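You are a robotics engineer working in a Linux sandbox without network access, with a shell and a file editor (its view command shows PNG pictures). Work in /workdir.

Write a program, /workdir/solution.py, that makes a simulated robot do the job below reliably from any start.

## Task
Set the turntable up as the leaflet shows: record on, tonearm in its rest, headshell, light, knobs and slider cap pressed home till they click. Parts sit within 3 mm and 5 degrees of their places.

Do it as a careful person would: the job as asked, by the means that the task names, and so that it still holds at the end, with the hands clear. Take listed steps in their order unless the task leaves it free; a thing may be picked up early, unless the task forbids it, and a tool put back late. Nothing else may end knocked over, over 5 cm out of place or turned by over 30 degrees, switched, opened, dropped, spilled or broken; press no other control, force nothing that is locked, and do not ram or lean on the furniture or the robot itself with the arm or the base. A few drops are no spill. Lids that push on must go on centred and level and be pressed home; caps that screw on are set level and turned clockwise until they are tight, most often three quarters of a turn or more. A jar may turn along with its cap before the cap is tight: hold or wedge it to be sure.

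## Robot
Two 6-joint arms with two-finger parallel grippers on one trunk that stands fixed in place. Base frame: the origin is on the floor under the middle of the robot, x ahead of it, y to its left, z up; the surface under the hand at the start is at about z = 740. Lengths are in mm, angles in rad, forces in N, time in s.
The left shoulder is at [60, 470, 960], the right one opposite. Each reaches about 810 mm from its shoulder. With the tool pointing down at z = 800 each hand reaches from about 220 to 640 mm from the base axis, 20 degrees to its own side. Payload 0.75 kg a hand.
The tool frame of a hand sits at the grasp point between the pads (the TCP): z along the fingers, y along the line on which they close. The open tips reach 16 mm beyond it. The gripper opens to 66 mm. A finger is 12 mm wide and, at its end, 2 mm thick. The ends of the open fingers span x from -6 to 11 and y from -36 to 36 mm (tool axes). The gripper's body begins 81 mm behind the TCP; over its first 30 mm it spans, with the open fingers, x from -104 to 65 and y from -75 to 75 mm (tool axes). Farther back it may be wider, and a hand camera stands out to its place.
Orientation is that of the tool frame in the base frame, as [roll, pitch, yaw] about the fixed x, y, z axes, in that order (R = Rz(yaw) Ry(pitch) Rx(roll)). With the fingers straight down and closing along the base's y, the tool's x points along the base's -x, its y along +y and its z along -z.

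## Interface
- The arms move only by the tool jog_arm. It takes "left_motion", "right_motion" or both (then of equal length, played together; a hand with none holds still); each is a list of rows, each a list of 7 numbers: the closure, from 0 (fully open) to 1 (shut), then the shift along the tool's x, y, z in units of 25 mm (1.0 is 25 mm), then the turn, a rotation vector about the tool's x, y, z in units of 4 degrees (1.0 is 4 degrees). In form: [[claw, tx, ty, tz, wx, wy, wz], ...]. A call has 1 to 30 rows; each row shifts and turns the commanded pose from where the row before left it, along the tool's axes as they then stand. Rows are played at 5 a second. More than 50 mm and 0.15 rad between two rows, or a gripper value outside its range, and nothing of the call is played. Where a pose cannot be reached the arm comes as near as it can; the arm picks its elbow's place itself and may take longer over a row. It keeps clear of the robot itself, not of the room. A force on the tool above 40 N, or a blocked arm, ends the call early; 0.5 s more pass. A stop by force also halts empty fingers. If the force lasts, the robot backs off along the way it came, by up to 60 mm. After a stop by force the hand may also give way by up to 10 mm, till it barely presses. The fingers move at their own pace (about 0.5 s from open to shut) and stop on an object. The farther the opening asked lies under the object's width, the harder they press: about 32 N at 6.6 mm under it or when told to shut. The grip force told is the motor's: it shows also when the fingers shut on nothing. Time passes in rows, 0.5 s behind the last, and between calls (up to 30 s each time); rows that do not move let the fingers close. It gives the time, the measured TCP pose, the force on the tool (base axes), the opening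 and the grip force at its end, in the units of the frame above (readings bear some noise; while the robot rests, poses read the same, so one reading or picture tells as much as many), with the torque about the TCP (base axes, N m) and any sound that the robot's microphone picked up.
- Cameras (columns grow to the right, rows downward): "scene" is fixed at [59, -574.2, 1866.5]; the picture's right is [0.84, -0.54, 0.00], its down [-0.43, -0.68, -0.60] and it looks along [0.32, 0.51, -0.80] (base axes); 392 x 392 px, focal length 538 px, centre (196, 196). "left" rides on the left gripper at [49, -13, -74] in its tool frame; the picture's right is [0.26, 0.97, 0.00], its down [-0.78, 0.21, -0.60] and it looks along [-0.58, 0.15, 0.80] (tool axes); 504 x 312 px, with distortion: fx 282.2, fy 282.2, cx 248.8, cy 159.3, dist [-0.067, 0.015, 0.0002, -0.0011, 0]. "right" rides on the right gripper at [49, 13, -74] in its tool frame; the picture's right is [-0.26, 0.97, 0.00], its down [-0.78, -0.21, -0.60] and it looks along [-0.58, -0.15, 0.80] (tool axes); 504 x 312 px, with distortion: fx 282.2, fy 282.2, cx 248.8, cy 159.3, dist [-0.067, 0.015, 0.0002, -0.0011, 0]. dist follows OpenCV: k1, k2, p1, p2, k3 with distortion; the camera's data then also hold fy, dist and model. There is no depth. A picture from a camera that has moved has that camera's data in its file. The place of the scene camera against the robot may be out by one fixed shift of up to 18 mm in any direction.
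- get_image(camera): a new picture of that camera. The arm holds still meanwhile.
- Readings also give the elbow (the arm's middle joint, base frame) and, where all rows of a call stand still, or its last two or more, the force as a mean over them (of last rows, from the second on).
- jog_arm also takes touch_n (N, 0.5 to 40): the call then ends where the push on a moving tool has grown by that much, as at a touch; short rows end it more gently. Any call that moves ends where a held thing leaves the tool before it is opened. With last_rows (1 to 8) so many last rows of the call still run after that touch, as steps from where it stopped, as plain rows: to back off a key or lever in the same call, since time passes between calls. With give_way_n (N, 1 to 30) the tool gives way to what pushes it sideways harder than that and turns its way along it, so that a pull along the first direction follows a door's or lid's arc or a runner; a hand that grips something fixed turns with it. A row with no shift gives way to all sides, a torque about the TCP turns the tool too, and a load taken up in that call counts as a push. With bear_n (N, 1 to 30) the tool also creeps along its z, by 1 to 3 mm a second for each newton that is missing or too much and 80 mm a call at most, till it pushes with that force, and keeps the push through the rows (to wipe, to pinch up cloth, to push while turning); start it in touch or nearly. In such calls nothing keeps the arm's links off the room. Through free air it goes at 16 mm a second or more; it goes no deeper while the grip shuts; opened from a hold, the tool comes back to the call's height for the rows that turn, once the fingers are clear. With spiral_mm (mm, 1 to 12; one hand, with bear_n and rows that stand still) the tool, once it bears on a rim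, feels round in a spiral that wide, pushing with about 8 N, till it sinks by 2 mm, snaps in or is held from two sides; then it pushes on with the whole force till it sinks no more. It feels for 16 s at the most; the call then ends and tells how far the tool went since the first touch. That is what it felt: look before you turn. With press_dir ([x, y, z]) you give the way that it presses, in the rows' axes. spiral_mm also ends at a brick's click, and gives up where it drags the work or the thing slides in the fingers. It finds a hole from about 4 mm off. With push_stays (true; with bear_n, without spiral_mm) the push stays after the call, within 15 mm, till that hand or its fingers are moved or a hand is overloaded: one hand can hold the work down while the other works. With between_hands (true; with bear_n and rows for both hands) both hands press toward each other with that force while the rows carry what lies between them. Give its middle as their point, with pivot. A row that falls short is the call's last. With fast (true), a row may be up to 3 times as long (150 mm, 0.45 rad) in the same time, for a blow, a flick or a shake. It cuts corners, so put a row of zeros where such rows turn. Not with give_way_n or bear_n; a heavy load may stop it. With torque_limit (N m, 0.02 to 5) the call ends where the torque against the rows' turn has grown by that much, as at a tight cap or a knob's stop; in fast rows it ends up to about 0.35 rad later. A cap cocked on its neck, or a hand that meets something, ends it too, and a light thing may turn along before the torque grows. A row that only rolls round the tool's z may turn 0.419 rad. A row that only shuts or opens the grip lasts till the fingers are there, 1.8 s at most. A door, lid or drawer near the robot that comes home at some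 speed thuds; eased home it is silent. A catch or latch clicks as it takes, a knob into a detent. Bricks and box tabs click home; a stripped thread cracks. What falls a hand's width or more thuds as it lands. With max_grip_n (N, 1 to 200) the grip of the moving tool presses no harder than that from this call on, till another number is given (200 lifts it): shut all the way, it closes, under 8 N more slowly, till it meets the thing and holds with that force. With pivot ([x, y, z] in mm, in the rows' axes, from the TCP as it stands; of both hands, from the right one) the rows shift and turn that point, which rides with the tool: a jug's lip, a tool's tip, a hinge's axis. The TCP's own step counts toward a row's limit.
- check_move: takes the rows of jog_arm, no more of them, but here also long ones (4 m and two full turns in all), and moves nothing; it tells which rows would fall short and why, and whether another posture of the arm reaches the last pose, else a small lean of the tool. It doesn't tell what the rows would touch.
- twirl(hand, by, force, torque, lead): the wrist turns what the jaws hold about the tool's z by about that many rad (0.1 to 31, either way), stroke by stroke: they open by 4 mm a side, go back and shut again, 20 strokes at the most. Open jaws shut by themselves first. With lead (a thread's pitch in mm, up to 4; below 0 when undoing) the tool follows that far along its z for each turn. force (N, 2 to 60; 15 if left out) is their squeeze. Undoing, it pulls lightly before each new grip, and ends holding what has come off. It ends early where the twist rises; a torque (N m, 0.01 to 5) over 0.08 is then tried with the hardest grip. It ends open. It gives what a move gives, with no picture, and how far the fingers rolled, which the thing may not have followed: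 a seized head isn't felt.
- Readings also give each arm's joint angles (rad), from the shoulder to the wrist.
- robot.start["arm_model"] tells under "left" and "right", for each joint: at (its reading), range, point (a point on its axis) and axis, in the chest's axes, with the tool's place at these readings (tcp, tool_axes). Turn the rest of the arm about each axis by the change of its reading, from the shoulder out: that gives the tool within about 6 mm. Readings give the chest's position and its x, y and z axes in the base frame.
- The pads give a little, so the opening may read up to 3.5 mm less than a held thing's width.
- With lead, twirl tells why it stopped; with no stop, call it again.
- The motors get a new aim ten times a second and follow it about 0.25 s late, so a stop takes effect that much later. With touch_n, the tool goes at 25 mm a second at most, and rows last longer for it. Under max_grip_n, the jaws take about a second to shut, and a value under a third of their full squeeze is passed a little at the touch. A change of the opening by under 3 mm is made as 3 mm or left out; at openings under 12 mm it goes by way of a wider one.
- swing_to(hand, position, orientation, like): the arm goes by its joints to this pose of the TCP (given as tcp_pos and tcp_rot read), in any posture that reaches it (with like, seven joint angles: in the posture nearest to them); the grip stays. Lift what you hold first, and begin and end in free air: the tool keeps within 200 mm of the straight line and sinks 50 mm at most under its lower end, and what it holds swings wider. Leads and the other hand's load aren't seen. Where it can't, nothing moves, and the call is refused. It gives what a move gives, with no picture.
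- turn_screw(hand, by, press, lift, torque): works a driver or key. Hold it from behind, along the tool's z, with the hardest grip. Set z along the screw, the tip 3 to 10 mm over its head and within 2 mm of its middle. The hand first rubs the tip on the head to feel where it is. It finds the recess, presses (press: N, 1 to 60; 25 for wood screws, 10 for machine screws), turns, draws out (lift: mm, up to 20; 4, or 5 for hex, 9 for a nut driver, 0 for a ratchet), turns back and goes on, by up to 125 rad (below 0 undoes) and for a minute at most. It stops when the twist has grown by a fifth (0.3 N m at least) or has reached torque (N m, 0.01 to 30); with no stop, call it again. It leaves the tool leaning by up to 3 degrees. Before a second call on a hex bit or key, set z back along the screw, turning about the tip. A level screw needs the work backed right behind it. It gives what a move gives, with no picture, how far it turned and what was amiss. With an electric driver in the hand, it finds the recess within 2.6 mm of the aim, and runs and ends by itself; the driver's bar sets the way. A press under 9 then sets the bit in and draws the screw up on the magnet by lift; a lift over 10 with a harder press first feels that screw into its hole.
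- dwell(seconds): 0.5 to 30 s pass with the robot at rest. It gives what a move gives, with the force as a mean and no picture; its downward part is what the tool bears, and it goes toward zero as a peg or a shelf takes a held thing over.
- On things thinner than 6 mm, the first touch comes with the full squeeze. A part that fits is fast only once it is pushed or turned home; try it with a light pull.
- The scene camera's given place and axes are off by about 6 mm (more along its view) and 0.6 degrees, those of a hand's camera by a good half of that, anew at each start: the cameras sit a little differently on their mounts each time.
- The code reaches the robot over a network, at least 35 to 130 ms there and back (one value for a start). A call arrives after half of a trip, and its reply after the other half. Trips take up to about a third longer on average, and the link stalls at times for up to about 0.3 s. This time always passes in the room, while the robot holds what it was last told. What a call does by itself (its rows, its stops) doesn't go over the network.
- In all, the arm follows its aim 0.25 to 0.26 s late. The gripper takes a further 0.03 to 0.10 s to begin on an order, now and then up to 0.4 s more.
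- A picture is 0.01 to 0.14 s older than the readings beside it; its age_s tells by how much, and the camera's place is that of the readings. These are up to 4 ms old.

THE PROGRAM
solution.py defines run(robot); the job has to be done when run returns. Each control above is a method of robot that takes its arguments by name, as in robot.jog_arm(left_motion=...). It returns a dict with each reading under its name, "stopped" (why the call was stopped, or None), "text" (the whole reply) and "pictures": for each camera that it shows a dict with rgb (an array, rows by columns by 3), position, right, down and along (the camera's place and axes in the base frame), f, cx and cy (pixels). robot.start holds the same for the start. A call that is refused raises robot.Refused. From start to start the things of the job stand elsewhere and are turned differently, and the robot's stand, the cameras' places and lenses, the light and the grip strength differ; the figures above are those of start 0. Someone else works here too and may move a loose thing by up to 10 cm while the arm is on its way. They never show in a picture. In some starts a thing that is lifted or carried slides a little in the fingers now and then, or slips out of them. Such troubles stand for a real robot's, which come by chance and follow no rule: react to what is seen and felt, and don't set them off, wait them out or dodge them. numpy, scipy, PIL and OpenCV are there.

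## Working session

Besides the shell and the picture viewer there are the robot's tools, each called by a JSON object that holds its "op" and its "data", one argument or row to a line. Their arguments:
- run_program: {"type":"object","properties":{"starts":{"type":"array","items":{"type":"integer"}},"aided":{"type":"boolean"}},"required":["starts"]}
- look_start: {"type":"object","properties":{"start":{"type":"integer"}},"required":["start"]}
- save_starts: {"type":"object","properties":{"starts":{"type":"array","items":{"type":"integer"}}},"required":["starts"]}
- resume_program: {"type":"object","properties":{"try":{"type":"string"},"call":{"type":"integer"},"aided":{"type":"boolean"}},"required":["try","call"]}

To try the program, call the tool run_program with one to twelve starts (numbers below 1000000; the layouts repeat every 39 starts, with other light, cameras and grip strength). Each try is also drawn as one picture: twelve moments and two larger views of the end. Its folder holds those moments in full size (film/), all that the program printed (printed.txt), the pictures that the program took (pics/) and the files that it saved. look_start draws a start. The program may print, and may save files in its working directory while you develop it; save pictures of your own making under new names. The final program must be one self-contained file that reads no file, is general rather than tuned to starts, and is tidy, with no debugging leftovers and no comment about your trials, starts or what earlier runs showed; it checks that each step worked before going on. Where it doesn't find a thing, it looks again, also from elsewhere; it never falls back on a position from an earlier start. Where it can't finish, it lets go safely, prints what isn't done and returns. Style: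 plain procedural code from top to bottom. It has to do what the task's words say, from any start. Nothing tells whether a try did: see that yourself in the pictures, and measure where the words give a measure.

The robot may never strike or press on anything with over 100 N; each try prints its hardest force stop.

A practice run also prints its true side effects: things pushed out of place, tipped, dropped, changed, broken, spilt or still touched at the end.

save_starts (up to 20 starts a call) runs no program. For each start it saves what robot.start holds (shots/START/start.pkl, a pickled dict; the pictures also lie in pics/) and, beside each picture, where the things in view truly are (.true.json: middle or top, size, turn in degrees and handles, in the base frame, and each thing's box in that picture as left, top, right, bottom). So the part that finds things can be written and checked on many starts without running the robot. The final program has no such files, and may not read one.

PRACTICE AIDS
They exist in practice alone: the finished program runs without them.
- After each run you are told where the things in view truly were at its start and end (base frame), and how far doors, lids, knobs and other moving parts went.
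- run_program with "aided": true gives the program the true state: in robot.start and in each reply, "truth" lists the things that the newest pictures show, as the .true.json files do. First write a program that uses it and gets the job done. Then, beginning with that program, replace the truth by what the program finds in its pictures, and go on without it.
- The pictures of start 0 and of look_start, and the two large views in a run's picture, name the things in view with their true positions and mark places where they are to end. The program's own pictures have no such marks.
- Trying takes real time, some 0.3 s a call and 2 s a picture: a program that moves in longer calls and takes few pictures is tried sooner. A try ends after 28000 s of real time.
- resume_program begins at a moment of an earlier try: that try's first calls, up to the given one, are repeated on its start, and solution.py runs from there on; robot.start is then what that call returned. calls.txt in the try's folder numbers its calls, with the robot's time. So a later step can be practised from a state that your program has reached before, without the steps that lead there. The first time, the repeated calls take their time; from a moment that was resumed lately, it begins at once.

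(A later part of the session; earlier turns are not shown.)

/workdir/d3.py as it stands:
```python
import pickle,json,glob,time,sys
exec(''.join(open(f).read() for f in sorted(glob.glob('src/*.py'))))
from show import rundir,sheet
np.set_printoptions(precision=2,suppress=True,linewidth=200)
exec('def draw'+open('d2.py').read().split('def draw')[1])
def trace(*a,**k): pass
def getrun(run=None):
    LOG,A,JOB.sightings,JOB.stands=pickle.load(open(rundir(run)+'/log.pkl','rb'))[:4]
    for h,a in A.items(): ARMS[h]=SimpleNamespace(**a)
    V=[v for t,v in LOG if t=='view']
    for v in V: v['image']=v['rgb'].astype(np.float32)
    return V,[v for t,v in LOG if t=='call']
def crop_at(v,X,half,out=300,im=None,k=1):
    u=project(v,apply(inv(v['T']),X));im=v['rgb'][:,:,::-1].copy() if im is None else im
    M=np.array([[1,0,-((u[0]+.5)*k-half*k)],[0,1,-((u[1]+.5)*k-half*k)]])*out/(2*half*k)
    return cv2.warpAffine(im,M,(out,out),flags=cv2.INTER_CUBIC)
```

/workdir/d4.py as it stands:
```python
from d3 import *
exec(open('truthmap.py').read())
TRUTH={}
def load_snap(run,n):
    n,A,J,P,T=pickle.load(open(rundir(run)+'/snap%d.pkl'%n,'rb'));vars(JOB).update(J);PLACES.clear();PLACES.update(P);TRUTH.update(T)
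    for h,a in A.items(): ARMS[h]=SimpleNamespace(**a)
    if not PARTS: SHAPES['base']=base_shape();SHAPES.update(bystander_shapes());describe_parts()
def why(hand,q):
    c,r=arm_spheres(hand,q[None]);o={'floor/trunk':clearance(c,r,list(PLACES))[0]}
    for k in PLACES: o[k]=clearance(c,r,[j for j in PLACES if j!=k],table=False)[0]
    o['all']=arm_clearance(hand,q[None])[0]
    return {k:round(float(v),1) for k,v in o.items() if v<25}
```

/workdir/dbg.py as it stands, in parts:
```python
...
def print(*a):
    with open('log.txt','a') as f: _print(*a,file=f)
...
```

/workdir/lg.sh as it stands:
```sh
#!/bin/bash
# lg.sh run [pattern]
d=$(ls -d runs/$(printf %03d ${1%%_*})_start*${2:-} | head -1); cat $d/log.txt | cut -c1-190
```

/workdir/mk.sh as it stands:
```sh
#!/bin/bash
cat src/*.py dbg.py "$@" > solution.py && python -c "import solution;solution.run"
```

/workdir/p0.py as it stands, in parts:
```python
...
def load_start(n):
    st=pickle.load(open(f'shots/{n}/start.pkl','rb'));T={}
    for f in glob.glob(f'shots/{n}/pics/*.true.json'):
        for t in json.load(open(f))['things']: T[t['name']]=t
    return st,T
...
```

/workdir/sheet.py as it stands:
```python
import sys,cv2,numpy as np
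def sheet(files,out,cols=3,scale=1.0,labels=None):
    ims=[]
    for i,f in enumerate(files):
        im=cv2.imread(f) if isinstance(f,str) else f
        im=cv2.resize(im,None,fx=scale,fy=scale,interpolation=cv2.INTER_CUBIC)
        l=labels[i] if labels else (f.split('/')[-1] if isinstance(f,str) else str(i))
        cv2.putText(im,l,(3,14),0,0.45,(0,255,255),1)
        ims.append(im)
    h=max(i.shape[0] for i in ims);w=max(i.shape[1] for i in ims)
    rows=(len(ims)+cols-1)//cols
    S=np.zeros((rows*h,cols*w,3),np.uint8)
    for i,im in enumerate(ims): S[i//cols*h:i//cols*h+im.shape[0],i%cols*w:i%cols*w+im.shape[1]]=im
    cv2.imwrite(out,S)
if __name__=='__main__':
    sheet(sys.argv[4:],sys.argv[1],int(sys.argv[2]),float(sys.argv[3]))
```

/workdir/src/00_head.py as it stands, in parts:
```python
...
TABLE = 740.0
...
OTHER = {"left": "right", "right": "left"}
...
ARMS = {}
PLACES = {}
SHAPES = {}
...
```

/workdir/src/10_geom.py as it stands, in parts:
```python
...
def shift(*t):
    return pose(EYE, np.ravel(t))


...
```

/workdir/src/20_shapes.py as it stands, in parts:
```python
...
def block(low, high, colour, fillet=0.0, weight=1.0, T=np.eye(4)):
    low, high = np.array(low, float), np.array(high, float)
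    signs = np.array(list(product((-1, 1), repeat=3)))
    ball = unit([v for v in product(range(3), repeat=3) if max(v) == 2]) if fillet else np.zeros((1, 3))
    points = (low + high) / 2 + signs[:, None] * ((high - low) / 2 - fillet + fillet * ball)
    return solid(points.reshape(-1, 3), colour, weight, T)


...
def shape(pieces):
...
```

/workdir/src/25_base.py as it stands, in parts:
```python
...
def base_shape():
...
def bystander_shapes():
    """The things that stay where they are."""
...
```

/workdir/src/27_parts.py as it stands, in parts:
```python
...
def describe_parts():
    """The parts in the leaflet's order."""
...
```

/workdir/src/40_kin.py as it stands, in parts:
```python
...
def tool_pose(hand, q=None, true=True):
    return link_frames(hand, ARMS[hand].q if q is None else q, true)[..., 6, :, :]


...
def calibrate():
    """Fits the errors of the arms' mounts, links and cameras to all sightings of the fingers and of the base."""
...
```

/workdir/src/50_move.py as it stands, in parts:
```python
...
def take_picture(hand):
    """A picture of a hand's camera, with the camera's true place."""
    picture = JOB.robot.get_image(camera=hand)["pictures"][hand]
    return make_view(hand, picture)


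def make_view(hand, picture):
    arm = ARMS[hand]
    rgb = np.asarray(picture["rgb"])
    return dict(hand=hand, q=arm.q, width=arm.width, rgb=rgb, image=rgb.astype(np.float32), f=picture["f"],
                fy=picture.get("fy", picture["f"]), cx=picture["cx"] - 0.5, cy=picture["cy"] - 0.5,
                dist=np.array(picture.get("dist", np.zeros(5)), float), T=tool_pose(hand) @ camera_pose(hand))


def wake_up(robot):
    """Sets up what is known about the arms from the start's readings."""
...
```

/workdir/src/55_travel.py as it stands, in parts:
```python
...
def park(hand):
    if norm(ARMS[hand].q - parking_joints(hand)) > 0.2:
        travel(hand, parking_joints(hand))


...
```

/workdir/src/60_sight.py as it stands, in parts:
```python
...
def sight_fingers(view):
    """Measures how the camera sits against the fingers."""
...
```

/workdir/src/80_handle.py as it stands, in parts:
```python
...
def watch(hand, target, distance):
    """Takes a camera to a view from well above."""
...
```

```bash
cd /workdir && ./lg.sh 33
```

```text
zero dq [   0.1    0.2   -0.4   -0.2   -0.3    1.6] dx [   0.0    0.1    0.0] t 62.0
zero dq [   0.1    0.1   -0.3    0.1   -0.2    0.0] dx [  -0.0    0.1    0.0] t 63.2
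zero dq [  -0.0    0.6   -1.2   -0.2    0.3   -0.2] dx [   0.1    0.2    0.0] t 64.4
zero dq [  -0.0    0.3   -0.5   -0.0   -0.1   -0.0] dx [   0.1    0.1   -0.0] t 65.6
tiny dq [  -0.1    0.1   -0.2   -0.0   -0.2   -0.0] dx [   0.1    0.1    0.0] t 66.8
tiny dq [  -0.1    0.7   -1.2   -0.0    0.4   -0.0] dx [   0.1    0.1    0.0] t 67.9
tiny dq [   0.2    0.1   -0.2   -0.7   -0.2    0.1] dx [   0.1    0.0   -0.0] t 69.1
tiny dq [  -0.1   -0.6    0.1   -0.1    0.1   -0.0] dx [   0.1   -0.0    0.3] t 70.3
tiny dq [  -0.2    0.0   -0.1    0.1   -0.1    0.4] dx [   0.1   -0.0    0.0] t 71.5
tiny dq [   0.1    0.6   -1.2    0.0    0.5    0.0] dx [   0.1    0.2    0.0] t 72.7
tiny dq [  -0.1    0.5   -0.6   -0.0    0.2   -0.0] dx [   0.1    0.0   -0.1] t 73.9
tiny dq [   0.1    0.1   -0.1    0.0   -0.1    0.0] dx [  -0.0    0.1    0.0] t 75.0
0.1  dq [  -0.1    0.8   -0.4    0.3   -2.7   -0.0] dx [   0.3    0.5   -0.3] t 76.2
0.1  dq [   0.0    0.2    0.0    0.0   -0.1    0.0] dx [  -0.0   -0.0   -0.1] t 77.4
0.1  dq [   0.0    0.2    0.0    0.0   -0.1    0.0] dx [  -0.0   -0.0   -0.1] t 78.6
0.1  dq [  -0.2   -0.1    0.7   -0.1   -1.2   -0.0] dx [   0.2   -0.0   -0.2] t 79.8
0.1  dq [   0.1    0.3   -0.8    0.0    1.1   -0.0] dx [  -0.1   -0.0    0.1] t 81.0
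0.1  dq [  -0.1    0.0   -0.1   -0.0   -0.1   -0.0] dx [   0.1   -0.0    0.0] t 82.2
0.1  dq [  -0.1    0.3   -0.6   -0.1    0.2   -0.0] dx [   0.1    0.0    0.0] t 83.3
0.1  dq [   0.1    0.5   -0.7    0.0    0.1    0.0] dx [   0.0    0.1   -0.1] t 84.5
0.5  dq [   0.0    0.2    0.0    0.0   -0.1    0.0] dx [  -0.0   -0.0   -0.1] t 85.7
0.5  dq [  -0.1    0.1    0.2   -0.0    0.0   -0.0] dx [   0.0   -0.1   -0.1] t 86.9
0.5  dq [  -0.1   -0.7    0.6   -0.3   -0.9    1.6] dx [   0.2    0.0    0.2] t 88.1
0.5  dq [   0.1   -0.2    0.8    0.0   -0.2    0.0] dx [  -0.1   -0.1   -0.1] t 89.3
0.5  dq [   0.1    0.3    0.0   -0.4   -0.1    0.1] dx [   0.0   -0.0   -0.2] t 90.5
0.5  dq [   0.0    0.0    0.0    0.0    0.0    0.0] dx [   0.0    0.0    0.0] t 91.7
0.5  dq [   0.0    0.0    0.0    0.0    0.0    0.0] dx [   0.0    0.0    0.0] t 92.9
0.5  dq [   0.1    0.5   -0.6    0.0    0.1    0.0] dx [   0.0    0.1   -0.1] t 94.0
2.0  dq [  -0.1   -0.0    5.7    0.3   -4.1    0.5] dx [  -0.4   -0.7   -1.6] t 95.2
2.0  dq [  -0.2    0.4   -3.0    0.0    5.7   -0.1] dx [  -0.1   -0.4    0.6] t 96.4
2.0  dq [   0.4    0.2    0.5    0.0   -3.7    0.2] dx [   0.1    0.7   -0.2] t 97.6
2.0  dq [  -0.4   -0.2   -0.5    0.0    5.5   -0.2] dx [  -0.3   -1.0    0.3] t 98.8
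2.0  dq [   0.4    0.5    0.2   -0.0   -5.9    2.2] dx [   0.4    1.1   -0.3] t 100.0
2.0  dq [   0.0   -0.2   -0.3    0.2    5.6   -0.1] dx [  -0.6   -0.9    0.2] t 101.2
2.0  dq [  -0.3   -0.4    3.6   -0.1   -4.0    0.0] dx [   0.1   -0.2   -0.8] t 102.3
2.0  dq [   0.1   -0.0    0.1    0.0    0.1    0.0] dx [  -0.1    0.0   -0.0] t 103.5
back dq [  -0.1   -0.0    0.5    0.0    0.6   -0.0] dx [  -0.1   -0.3   -0.1] t 104.9
back dq [   0.2    0.2    4.9    0.2   -2.5    0.1] dx [  -0.6   -0.7   -1.5] t 106.4
back dq [   0.1   -0.2    1.7   -0.5   -1.2   -0.1] dx [  -0.1   -0.2   -0.4] t 107.8
back dq [   0.1   -0.5    7.0    0.3   -3.8   -0.2] dx [  -0.7   -1.0   -1.7] t 109.2
back dq [  -0.0    0.1   -8.4   -0.1    5.8    0.4] dx [   0.7    1.1    2.3] t 110.6
back dq [   0.0   -0.0    4.0    0.1   -1.9    0.0] dx [  -0.4   -0.7   -1.1] t 112.0
back dq [   0.0    0.0   -2.4    0.1    1.3   -0.0] dx [   0.2    0.4    0.7] t 113.3
back dq [  -0.5   -0.1  -10.8   -0.2    6.0   -0.2] dx [   1.3    1.5    3.1] t 114.7
slow dq [  -0.0    0.1   -0.6   -0.0   -0.4   -0.0] dx [   0.1    0.2    0.1] t 116.5
slow dq [   0.3    0.5   -0.7   -0.1   -3.0   -0.1] dx [   0.3    0.7   -0.1] t 118.3
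slow dq [   0.1   -0.3    1.3    0.0   -0.6    0.0] dx [  -0.2   -0.2   -0.2] t 120.1
slow dq [   0.0    0.2    0.0    0.0   -0.1    0.0] dx [  -0.0   -0.0   -0.1] t 121.9
slow dq [  -0.2    0.4    6.0    0.2   -3.8    0.2] dx [  -0.5   -0.9   -1.9] t 123.7
slow dq [  -0.0   -0.4    2.6    0.1   -3.5    0.0] dx [  -0.0    0.0   -0.6] t 125.4
slow dq [   0.1   -0.0    0.2   -0.1    0.5    0.0] dx [  -0.1   -0.1   -0.0] t 127.2
slow dq [  -0.2   -0.0    1.7   -0.4   -2.4   -0.5] dx [   0.2   -0.1   -0.5] t 129.0
slow dq [   0.3   -0.5    8.3    0.5   -2.6    0.1] dx [  -1.2   -1.5   -2.1] t 130.8
slow dq [  -0.0   -0.6    0.5   -0.0   -0.2   -0.0] dx [  -0.0   -0.0    0.2] t 132.6
slow dq [   0.0   -0.7    5.2   -0.3   -2.3    0.1] dx [  -0.5   -0.9   -1.1] t 134.4
slow dq [  -0.0   -0.2    0.1   -0.1    0.2    0.8] dx [   0.0   -0.1    0.1] t 136.2
```

```bash
cd /workdir && cat show.py && python - <<'EOF'
import cv2,glob
from show import sheet
ims=[];lab=[]
for n in (0,3,5,12,20,26):
    f=glob.glob(f'shots/{n}/pics/*scene.png')[0];ims.append(cv2.imread(f));lab.append(str(n))
sheet(ims,'v/a.png',3,1.2,lab)
EOF
```

```text
import sys,pickle,glob,cv2,numpy as np
from sheet import sheet
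def last(): return sorted(glob.glob('runs/*'),key=lambda s:int(s.split('/')[1].split('_')[0]))[-1]
def rundir(run):
    if not run: return last()
    a=str(run).split('_')
    return glob.glob(f'runs/{int(a[0]):03d}_start'+(a[1] if len(a)>1 else '*'))[0]
def load(run=None):
    d=rundir(run)
    return pickle.load(open(d+'/log.pkl','rb'))
def pics(L): return [d for t,d in L if t=='pic']
def show(P,out,cols=3,scale=1.3,crop=None):
    ims=[p['pic']['rgb'][:,:,::-1].copy() for p in P]
    if crop: ims=[i[crop[1]:crop[3],crop[0]:crop[2]] for i in ims]
    sheet(ims,out,cols,scale,[p['tag'] for p in P])
```

View /workdir/v/a.png

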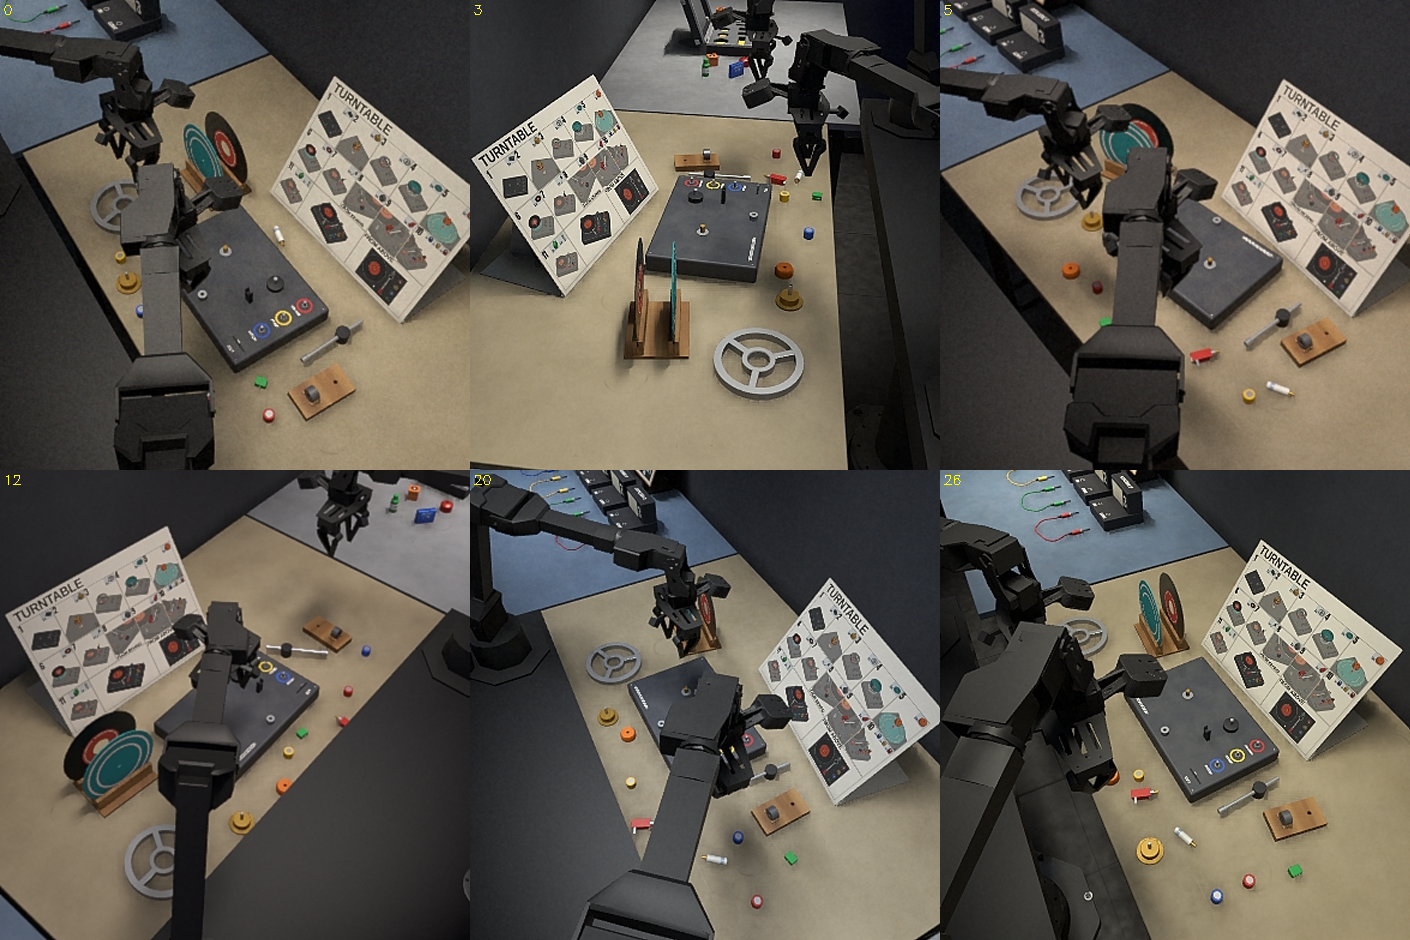

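```bash
cd /workdir && cat > an16.py <<'EOF'
from p0 import *
import collections
D=collections.defaultdict(list)
for n in range(39):
    st,T=load_start(n)
    for k,t in T.items(): D[k].append([*t['centre'],t['yaw'],t['tilt']])
    if n<0: print(st['left_tcp_pos'],st['right_tcp_pos'])
for k,v in D.items():
    v=np.array(v);print('%-16s'%k,len(v),'x %4.0f %4.0f y %4.0f %4.0f z %4.0f %4.0f'%tuple(np.c_[v[:,:3].min(0),v[:,:3].max(0)].ravel()),'yaw',np.percentile(v[:,3],[0,10,50,90,100]).round(),'tilts',sorted(set(v[:,4].round(-1))))
P=np.array([[*load_start(n)[0]['left_tcp_pos'],*load_start(n)[0]['right_tcp_pos']] for n in range(39)]);print(P.min(0),P.max(0))
print(load_start(0)[0]['arm_model']['left']['range'])
EOF
python an16.py; cat truthmap.py | head -20
```

```text
turntable base   39 x  405  609 y  -81  132 z  780  780 yaw [-98. -94. -89.  91.  97.] tilts [np.float64(0.0)]
spindle hub      37 x  217  463 y -203  296 z  761  761 yaw [-167. -149.   -3.  168.  178.] tilts [np.float64(0.0)]
platter          39 x  272  460 y  213  468 z  747  747 yaw [-179. -107.   23.  122.  172.] tilts [np.float64(0.0)]
slipmat          39 x  422  623 y  210  431 z  832  832 yaw [-120. -107.  -94.  -80.  -72.] tilts [np.float64(90.0)]
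vinyl record     39 x  480  681 y  212  432 z  835  835 yaw [-120. -107.  -94.  -80.  -72.] tilts [np.float64(90.0)]
tonearm          39 x  418  601 y -322  -73 z  753  753 yaw [-104.  -95.  -89.  -80.  -58.] tilts [np.float64(90.0)]
counterweight    39 x  371  629 y -417 -161 z  770  770 yaw [-123. -103.  -90.  -76.  -51.] tilts [np.float64(90.0)]
headshell        39 x  206  456 y -313   -1 z  749  749 yaw [-126. -117.  -96.  -76.  -57.] tilts [np.float64(90.0)]
target light     39 x  243  733 y -452   84 z  747  747 yaw [-180. -155.   32.  165.  178.] tilts [np.float64(90.0)]
red knob         38 x  231  748 y -410  169 z  749  749 yaw [-169. -137.   -3.  143.  180.] tilts [np.float64(0.0)]
yellow knob      39 x  207  560 y -351  313 z  749  749 yaw [-175. -132.   28.  114.  160.] tilts [np.float64(0.0)]
blue knob        39 x  237  451 y -425  257 z  749  749 yaw [-176. -134.   12.  139.  178.] tilts [np.float64(0.0)]
slider cap       39 x  208  700 y -511   35 z  747  747 yaw [-178. -129.  -48.  144.  179.] tilts [np.float64(90.0)]
parts block      37 x  396  623 y -421 -167 z  750  750 yaw [-123. -104.  -90.  -74.  -51.] tilts [np.float64(0.0)]
record rack      28 x  452  641 y  211  424 z  760  760 yaw [-120. -106.  -95.  -83.  -73.] tilts [np.float64(0.0)]
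single adapter   38 x  200  428 y -241  164 z  748  748 yaw [-176. -150.  -63.  133.  170.] tilts [np.float64(0.0)]
leaflet          4 x  686  762 y -138  -12 z  873  873 yaw [-97. -95. -88. -82. -81.] tilts [np.float64(0.0)]
[ 260.7   30.4  965.2  258.2 -408.4  965.6] [ 411.   226.5 1097.2  448.7  -62.9 1098.1]
[[-3.05433, 3.05433], [-1.81514, 1.22173], [0.0, 0.0], [0.03491, 3.10669], [-3.05433, 3.05433], [-1.8326, 2.19911], [-3.05433, 3.05433]]
NAMES={'hub':'spindle hub','platter':'platter','slipmat':'slipmat','adapter':'single adapter','record':'vinyl record','tonearm':'tonearm','counterweight':'counterweight','headshell':'headshell','red knob':'red knob','yellow knob':'yellow knob','blue knob':'blue knob','cap':'slider cap','light':'target light','rack':'record rack','tray':'parts block','leaflet':'leaflet','base':'turntable base'}
def true_pose(name,t):
    y=t['yaw'];c=np.array(t['centre']);R=rz(y)
    if name in('base','rack','tray','leaflet'): return pose(R,[c[0],c[1],TABLE])
    if name=='platter': R=rz(y+30)
    if t['tilt']>45:
        if name in('slipmat','record','counterweight'): R=rz(y)@rx(90)
        if name=='cap': R=rz(y+90)@rx(90)@rz(90)
        if name=='light': R=rz(y+90)@rx(90)
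    m=SHAPES[name]['middle']*([0,1,1] if name=='headshell' else 1)
    T=pose(R,c-R@m)
    low=apply(T,SHAPES[name]['points'])[:,2].min()
    if abs(low-TABLE)<2: T[2,3]+=TABLE-low
    return T
```

```bash
cd /workdir && cat > e7.py <<'EOF'
def job(robot):
    wake_up(robot);SHAPES['base']=base_shape();SHAPES.update(bystander_shapes());describe_parts()
    SHAPES['unseen']=shape([block((150,-600,0),(900,600,190),'any'),block((590,-400,0),(900,400,270),'any')]);PLACES['unseen']=shift(0,0,TABLE)
    calibrate()
    for h in ARMS: print('fingers',sight_fingers(make_view(h,robot.start['pictures'][h])))
    for hand,s in (('left',1),('right',-1)):
        park(OTHER[hand])
        for x,y in ((280,30),(290,330),(570,350),(520,40)):
            ok=watch(hand,np.array([x,s*y,TABLE]),400);print(hand,x,y,ok,ARMS[hand].q,tool_pose(hand)[:3,3])
            take_picture(hand)
    park('right')
    robot.get_image(camera='scene');take_picture('right')
EOF
./mk.sh aided.py e7.py
```

```text
(no output)
```

{"op": "run_program", "data": {
  "starts": [0,5],
  "aided": true
}}

```text
start 0: the program ran to its end; ended at 31 s after 29 calls; force stops 0; side effects: none; picture: runs/034_start0/film.png
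truly, at the start (base frame, mm): turntable base middle [445.0, 23.0, 780.0], turned -89.0 degrees; spindle hub middle [261.0, 150.0, 761.0], turned -90.0 degrees; platter middle [344.0, 335.0, 747.0], turned 169.0 degrees; slipmat middle [526.0, 295.0, 832.0], turned -89.0 degrees; vinyl record middle [584.0, 296.0, 835.0], turned -89.0 degrees; tonearm middle [532.0, -180.0, 753.0], turned -87.0 degrees; counterweight middle [431.0, -250.0, 770.0], turned -91.0 degrees; headshell middle [261.0, -153.0, 749.0], turned -76.0 degrees; target light middle [590.0, 84.0, 747.0], turned 75.0 degrees; red knob middle [348.0, -237.0, 749.0], turned 176.0 degrees; yellow knob middle [274.0, 211.0, 749.0], turned 7.0 degrees; blue knob middle [252.0, 73.0, 749.0], turned -176.0 degrees; slider cap middle [372.0, -176.0, 747.0], turned 38.0 degrees; parts block middle [456.0, -250.0, 750.0], turned -91.0 degrees; record rack middle [556.0, 296.0, 760.0], turned -89.0 degrees
truly, at the end (base frame, mm): turntable base middle [445.0, 23.0, 780.0], turned -89.0 degrees; spindle hub middle [261.0, 150.0, 761.0], turned -90.0 degrees; platter middle [344.0, 335.0, 747.0], turned 169.0 degrees; slipmat middle [526.0, 295.0, 832.0], turned -89.0 degrees; single adapter middle [266.0, 21.0, 748.0], turned 7.0 degrees; vinyl record middle [584.0, 296.0, 835.0], turned -89.0 degrees; tonearm middle [532.0, -180.0, 753.0], turned -87.0 degrees; counterweight middle [431.0, -250.0, 770.0], turned -91.0 degrees; headshell middle [261.0, -153.0, 749.0], turned -76.0 degrees; target light middle [590.0, 84.0, 747.0], turned 75.0 degrees; red knob middle [348.0, -237.0, 749.0], turned 176.0 degrees; yellow knob middle [274.0, 211.0, 749.0], turned 7.0 degrees; blue knob middle [252.0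, 73.0, 749.0], turned -176.0 degrees; slider cap middle [372.0, -176.0, 747.0], turned 38.0 degrees

start 5: the program ran to its end; ended at 30 s after 29 calls; force stops 0; side effects: none; picture: runs/034_start5/film.png
truly, at the start (base frame, mm): turntable base middle [554.0, 22.0, 780.0], turned 97.0 degrees; spindle hub middle [452.0, 243.0, 761.0], turned 178.0 degrees; platter middle [418.0, 376.0, 747.0], turned 86.0 degrees; slipmat middle [603.0, 307.0, 832.0], turned -72.0 degrees; single adapter middle [336.0, 149.0, 748.0], turned 170.0 degrees; vinyl record middle [658.0, 325.0, 835.0], turned -72.0 degrees; tonearm middle [564.0, -215.0, 753.0], turned -89.0 degrees; counterweight middle [573.0, -285.0, 770.0], turned -99.0 degrees; headshell middle [419.0, -184.0, 749.0], turned -112.0 degrees; target light middle [478.0, -321.0, 747.0], turned 118.0 degrees; red knob middle [353.0, 76.0, 749.0], turned -16.0 degrees; yellow knob middle [423.0, -297.0, 749.0], turned -48.0 degrees; blue knob middle [344.0, -126.0, 749.0], turned 75.0 degrees; slider cap middle [317.0, -6.0, 747.0], turned -111.0 degrees; parts block middle [598.0, -288.0, 750.0], turned -99.0 degrees
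truly, at the end (base frame, mm): turntable base middle [554.0, 22.0, 780.0], turned 97.0 degrees; spindle hub middle [452.0, 243.0, 761.0], turned 178.0 degrees; platter middle [418.0, 376.0, 747.0], turned 86.0 degrees; slipmat middle [603.0, 307.0, 832.0], turned -72.0 degrees; single adapter middle [336.0, 149.0, 748.0], turned 170.0 degrees; vinyl record middle [658.0, 325.0, 835.0], turned -72.0 degrees; red knob middle [353.0, 76.0, 749.0], turned -16.0 degrees; yellow knob middle [423.0, -297.0, 749.0], turned -48.0 degrees; blue knob middle [344.0, -126.0, 749.0], turned 75.0 degrees; slider cap middle [317.0, -6.0, 747.0], turned -111.0 degrees
```

```bash
cd /workdir && ./lg.sh 34; python - <<'EOF'
from d4 import *
V,C=getrun('34')
sheet([v['rgb'][:,:,::-1].copy() for v in V[1:10]],'v/a.png',3,1,[str(v['i']) for v in V[1:10]])
EOF
```

```text
fingers True
fingers True
left 280 30 True [0.96 0.35 1.13 0.26 1.42 2.29] [ 308.56   28.34 1057.31]
left 290 330 True [ 0.55 -0.57  2.13  0.12  1.24  2.26] [ 264.41  316.78 1059.6 ]
left 570 350 True [0.23 0.3  1.22 0.12 1.29 2.25] [ 550.15  329.82 1056.97]
left 520 40 True [0.7  0.4  1.13 0.22 1.13 2.16] [ 464.63   77.54 1052.07]
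right 280 30 True [0.97 0.36 1.14 0.27 1.41 2.29] [ 305.61  -23.96 1053.69]
right 290 330 True [ 0.55 -0.56  2.14  0.13  1.23  2.26] [ 266.03 -314.93 1056.04]
right 570 350 True [0.23 0.31 1.22 0.12 1.29 2.26] [ 552.3  -329.18 1053.4 ]
right 520 40 True [0.7  0.41 1.13 0.22 1.13 2.16] [ 465.79  -74.71 1049.69]
```

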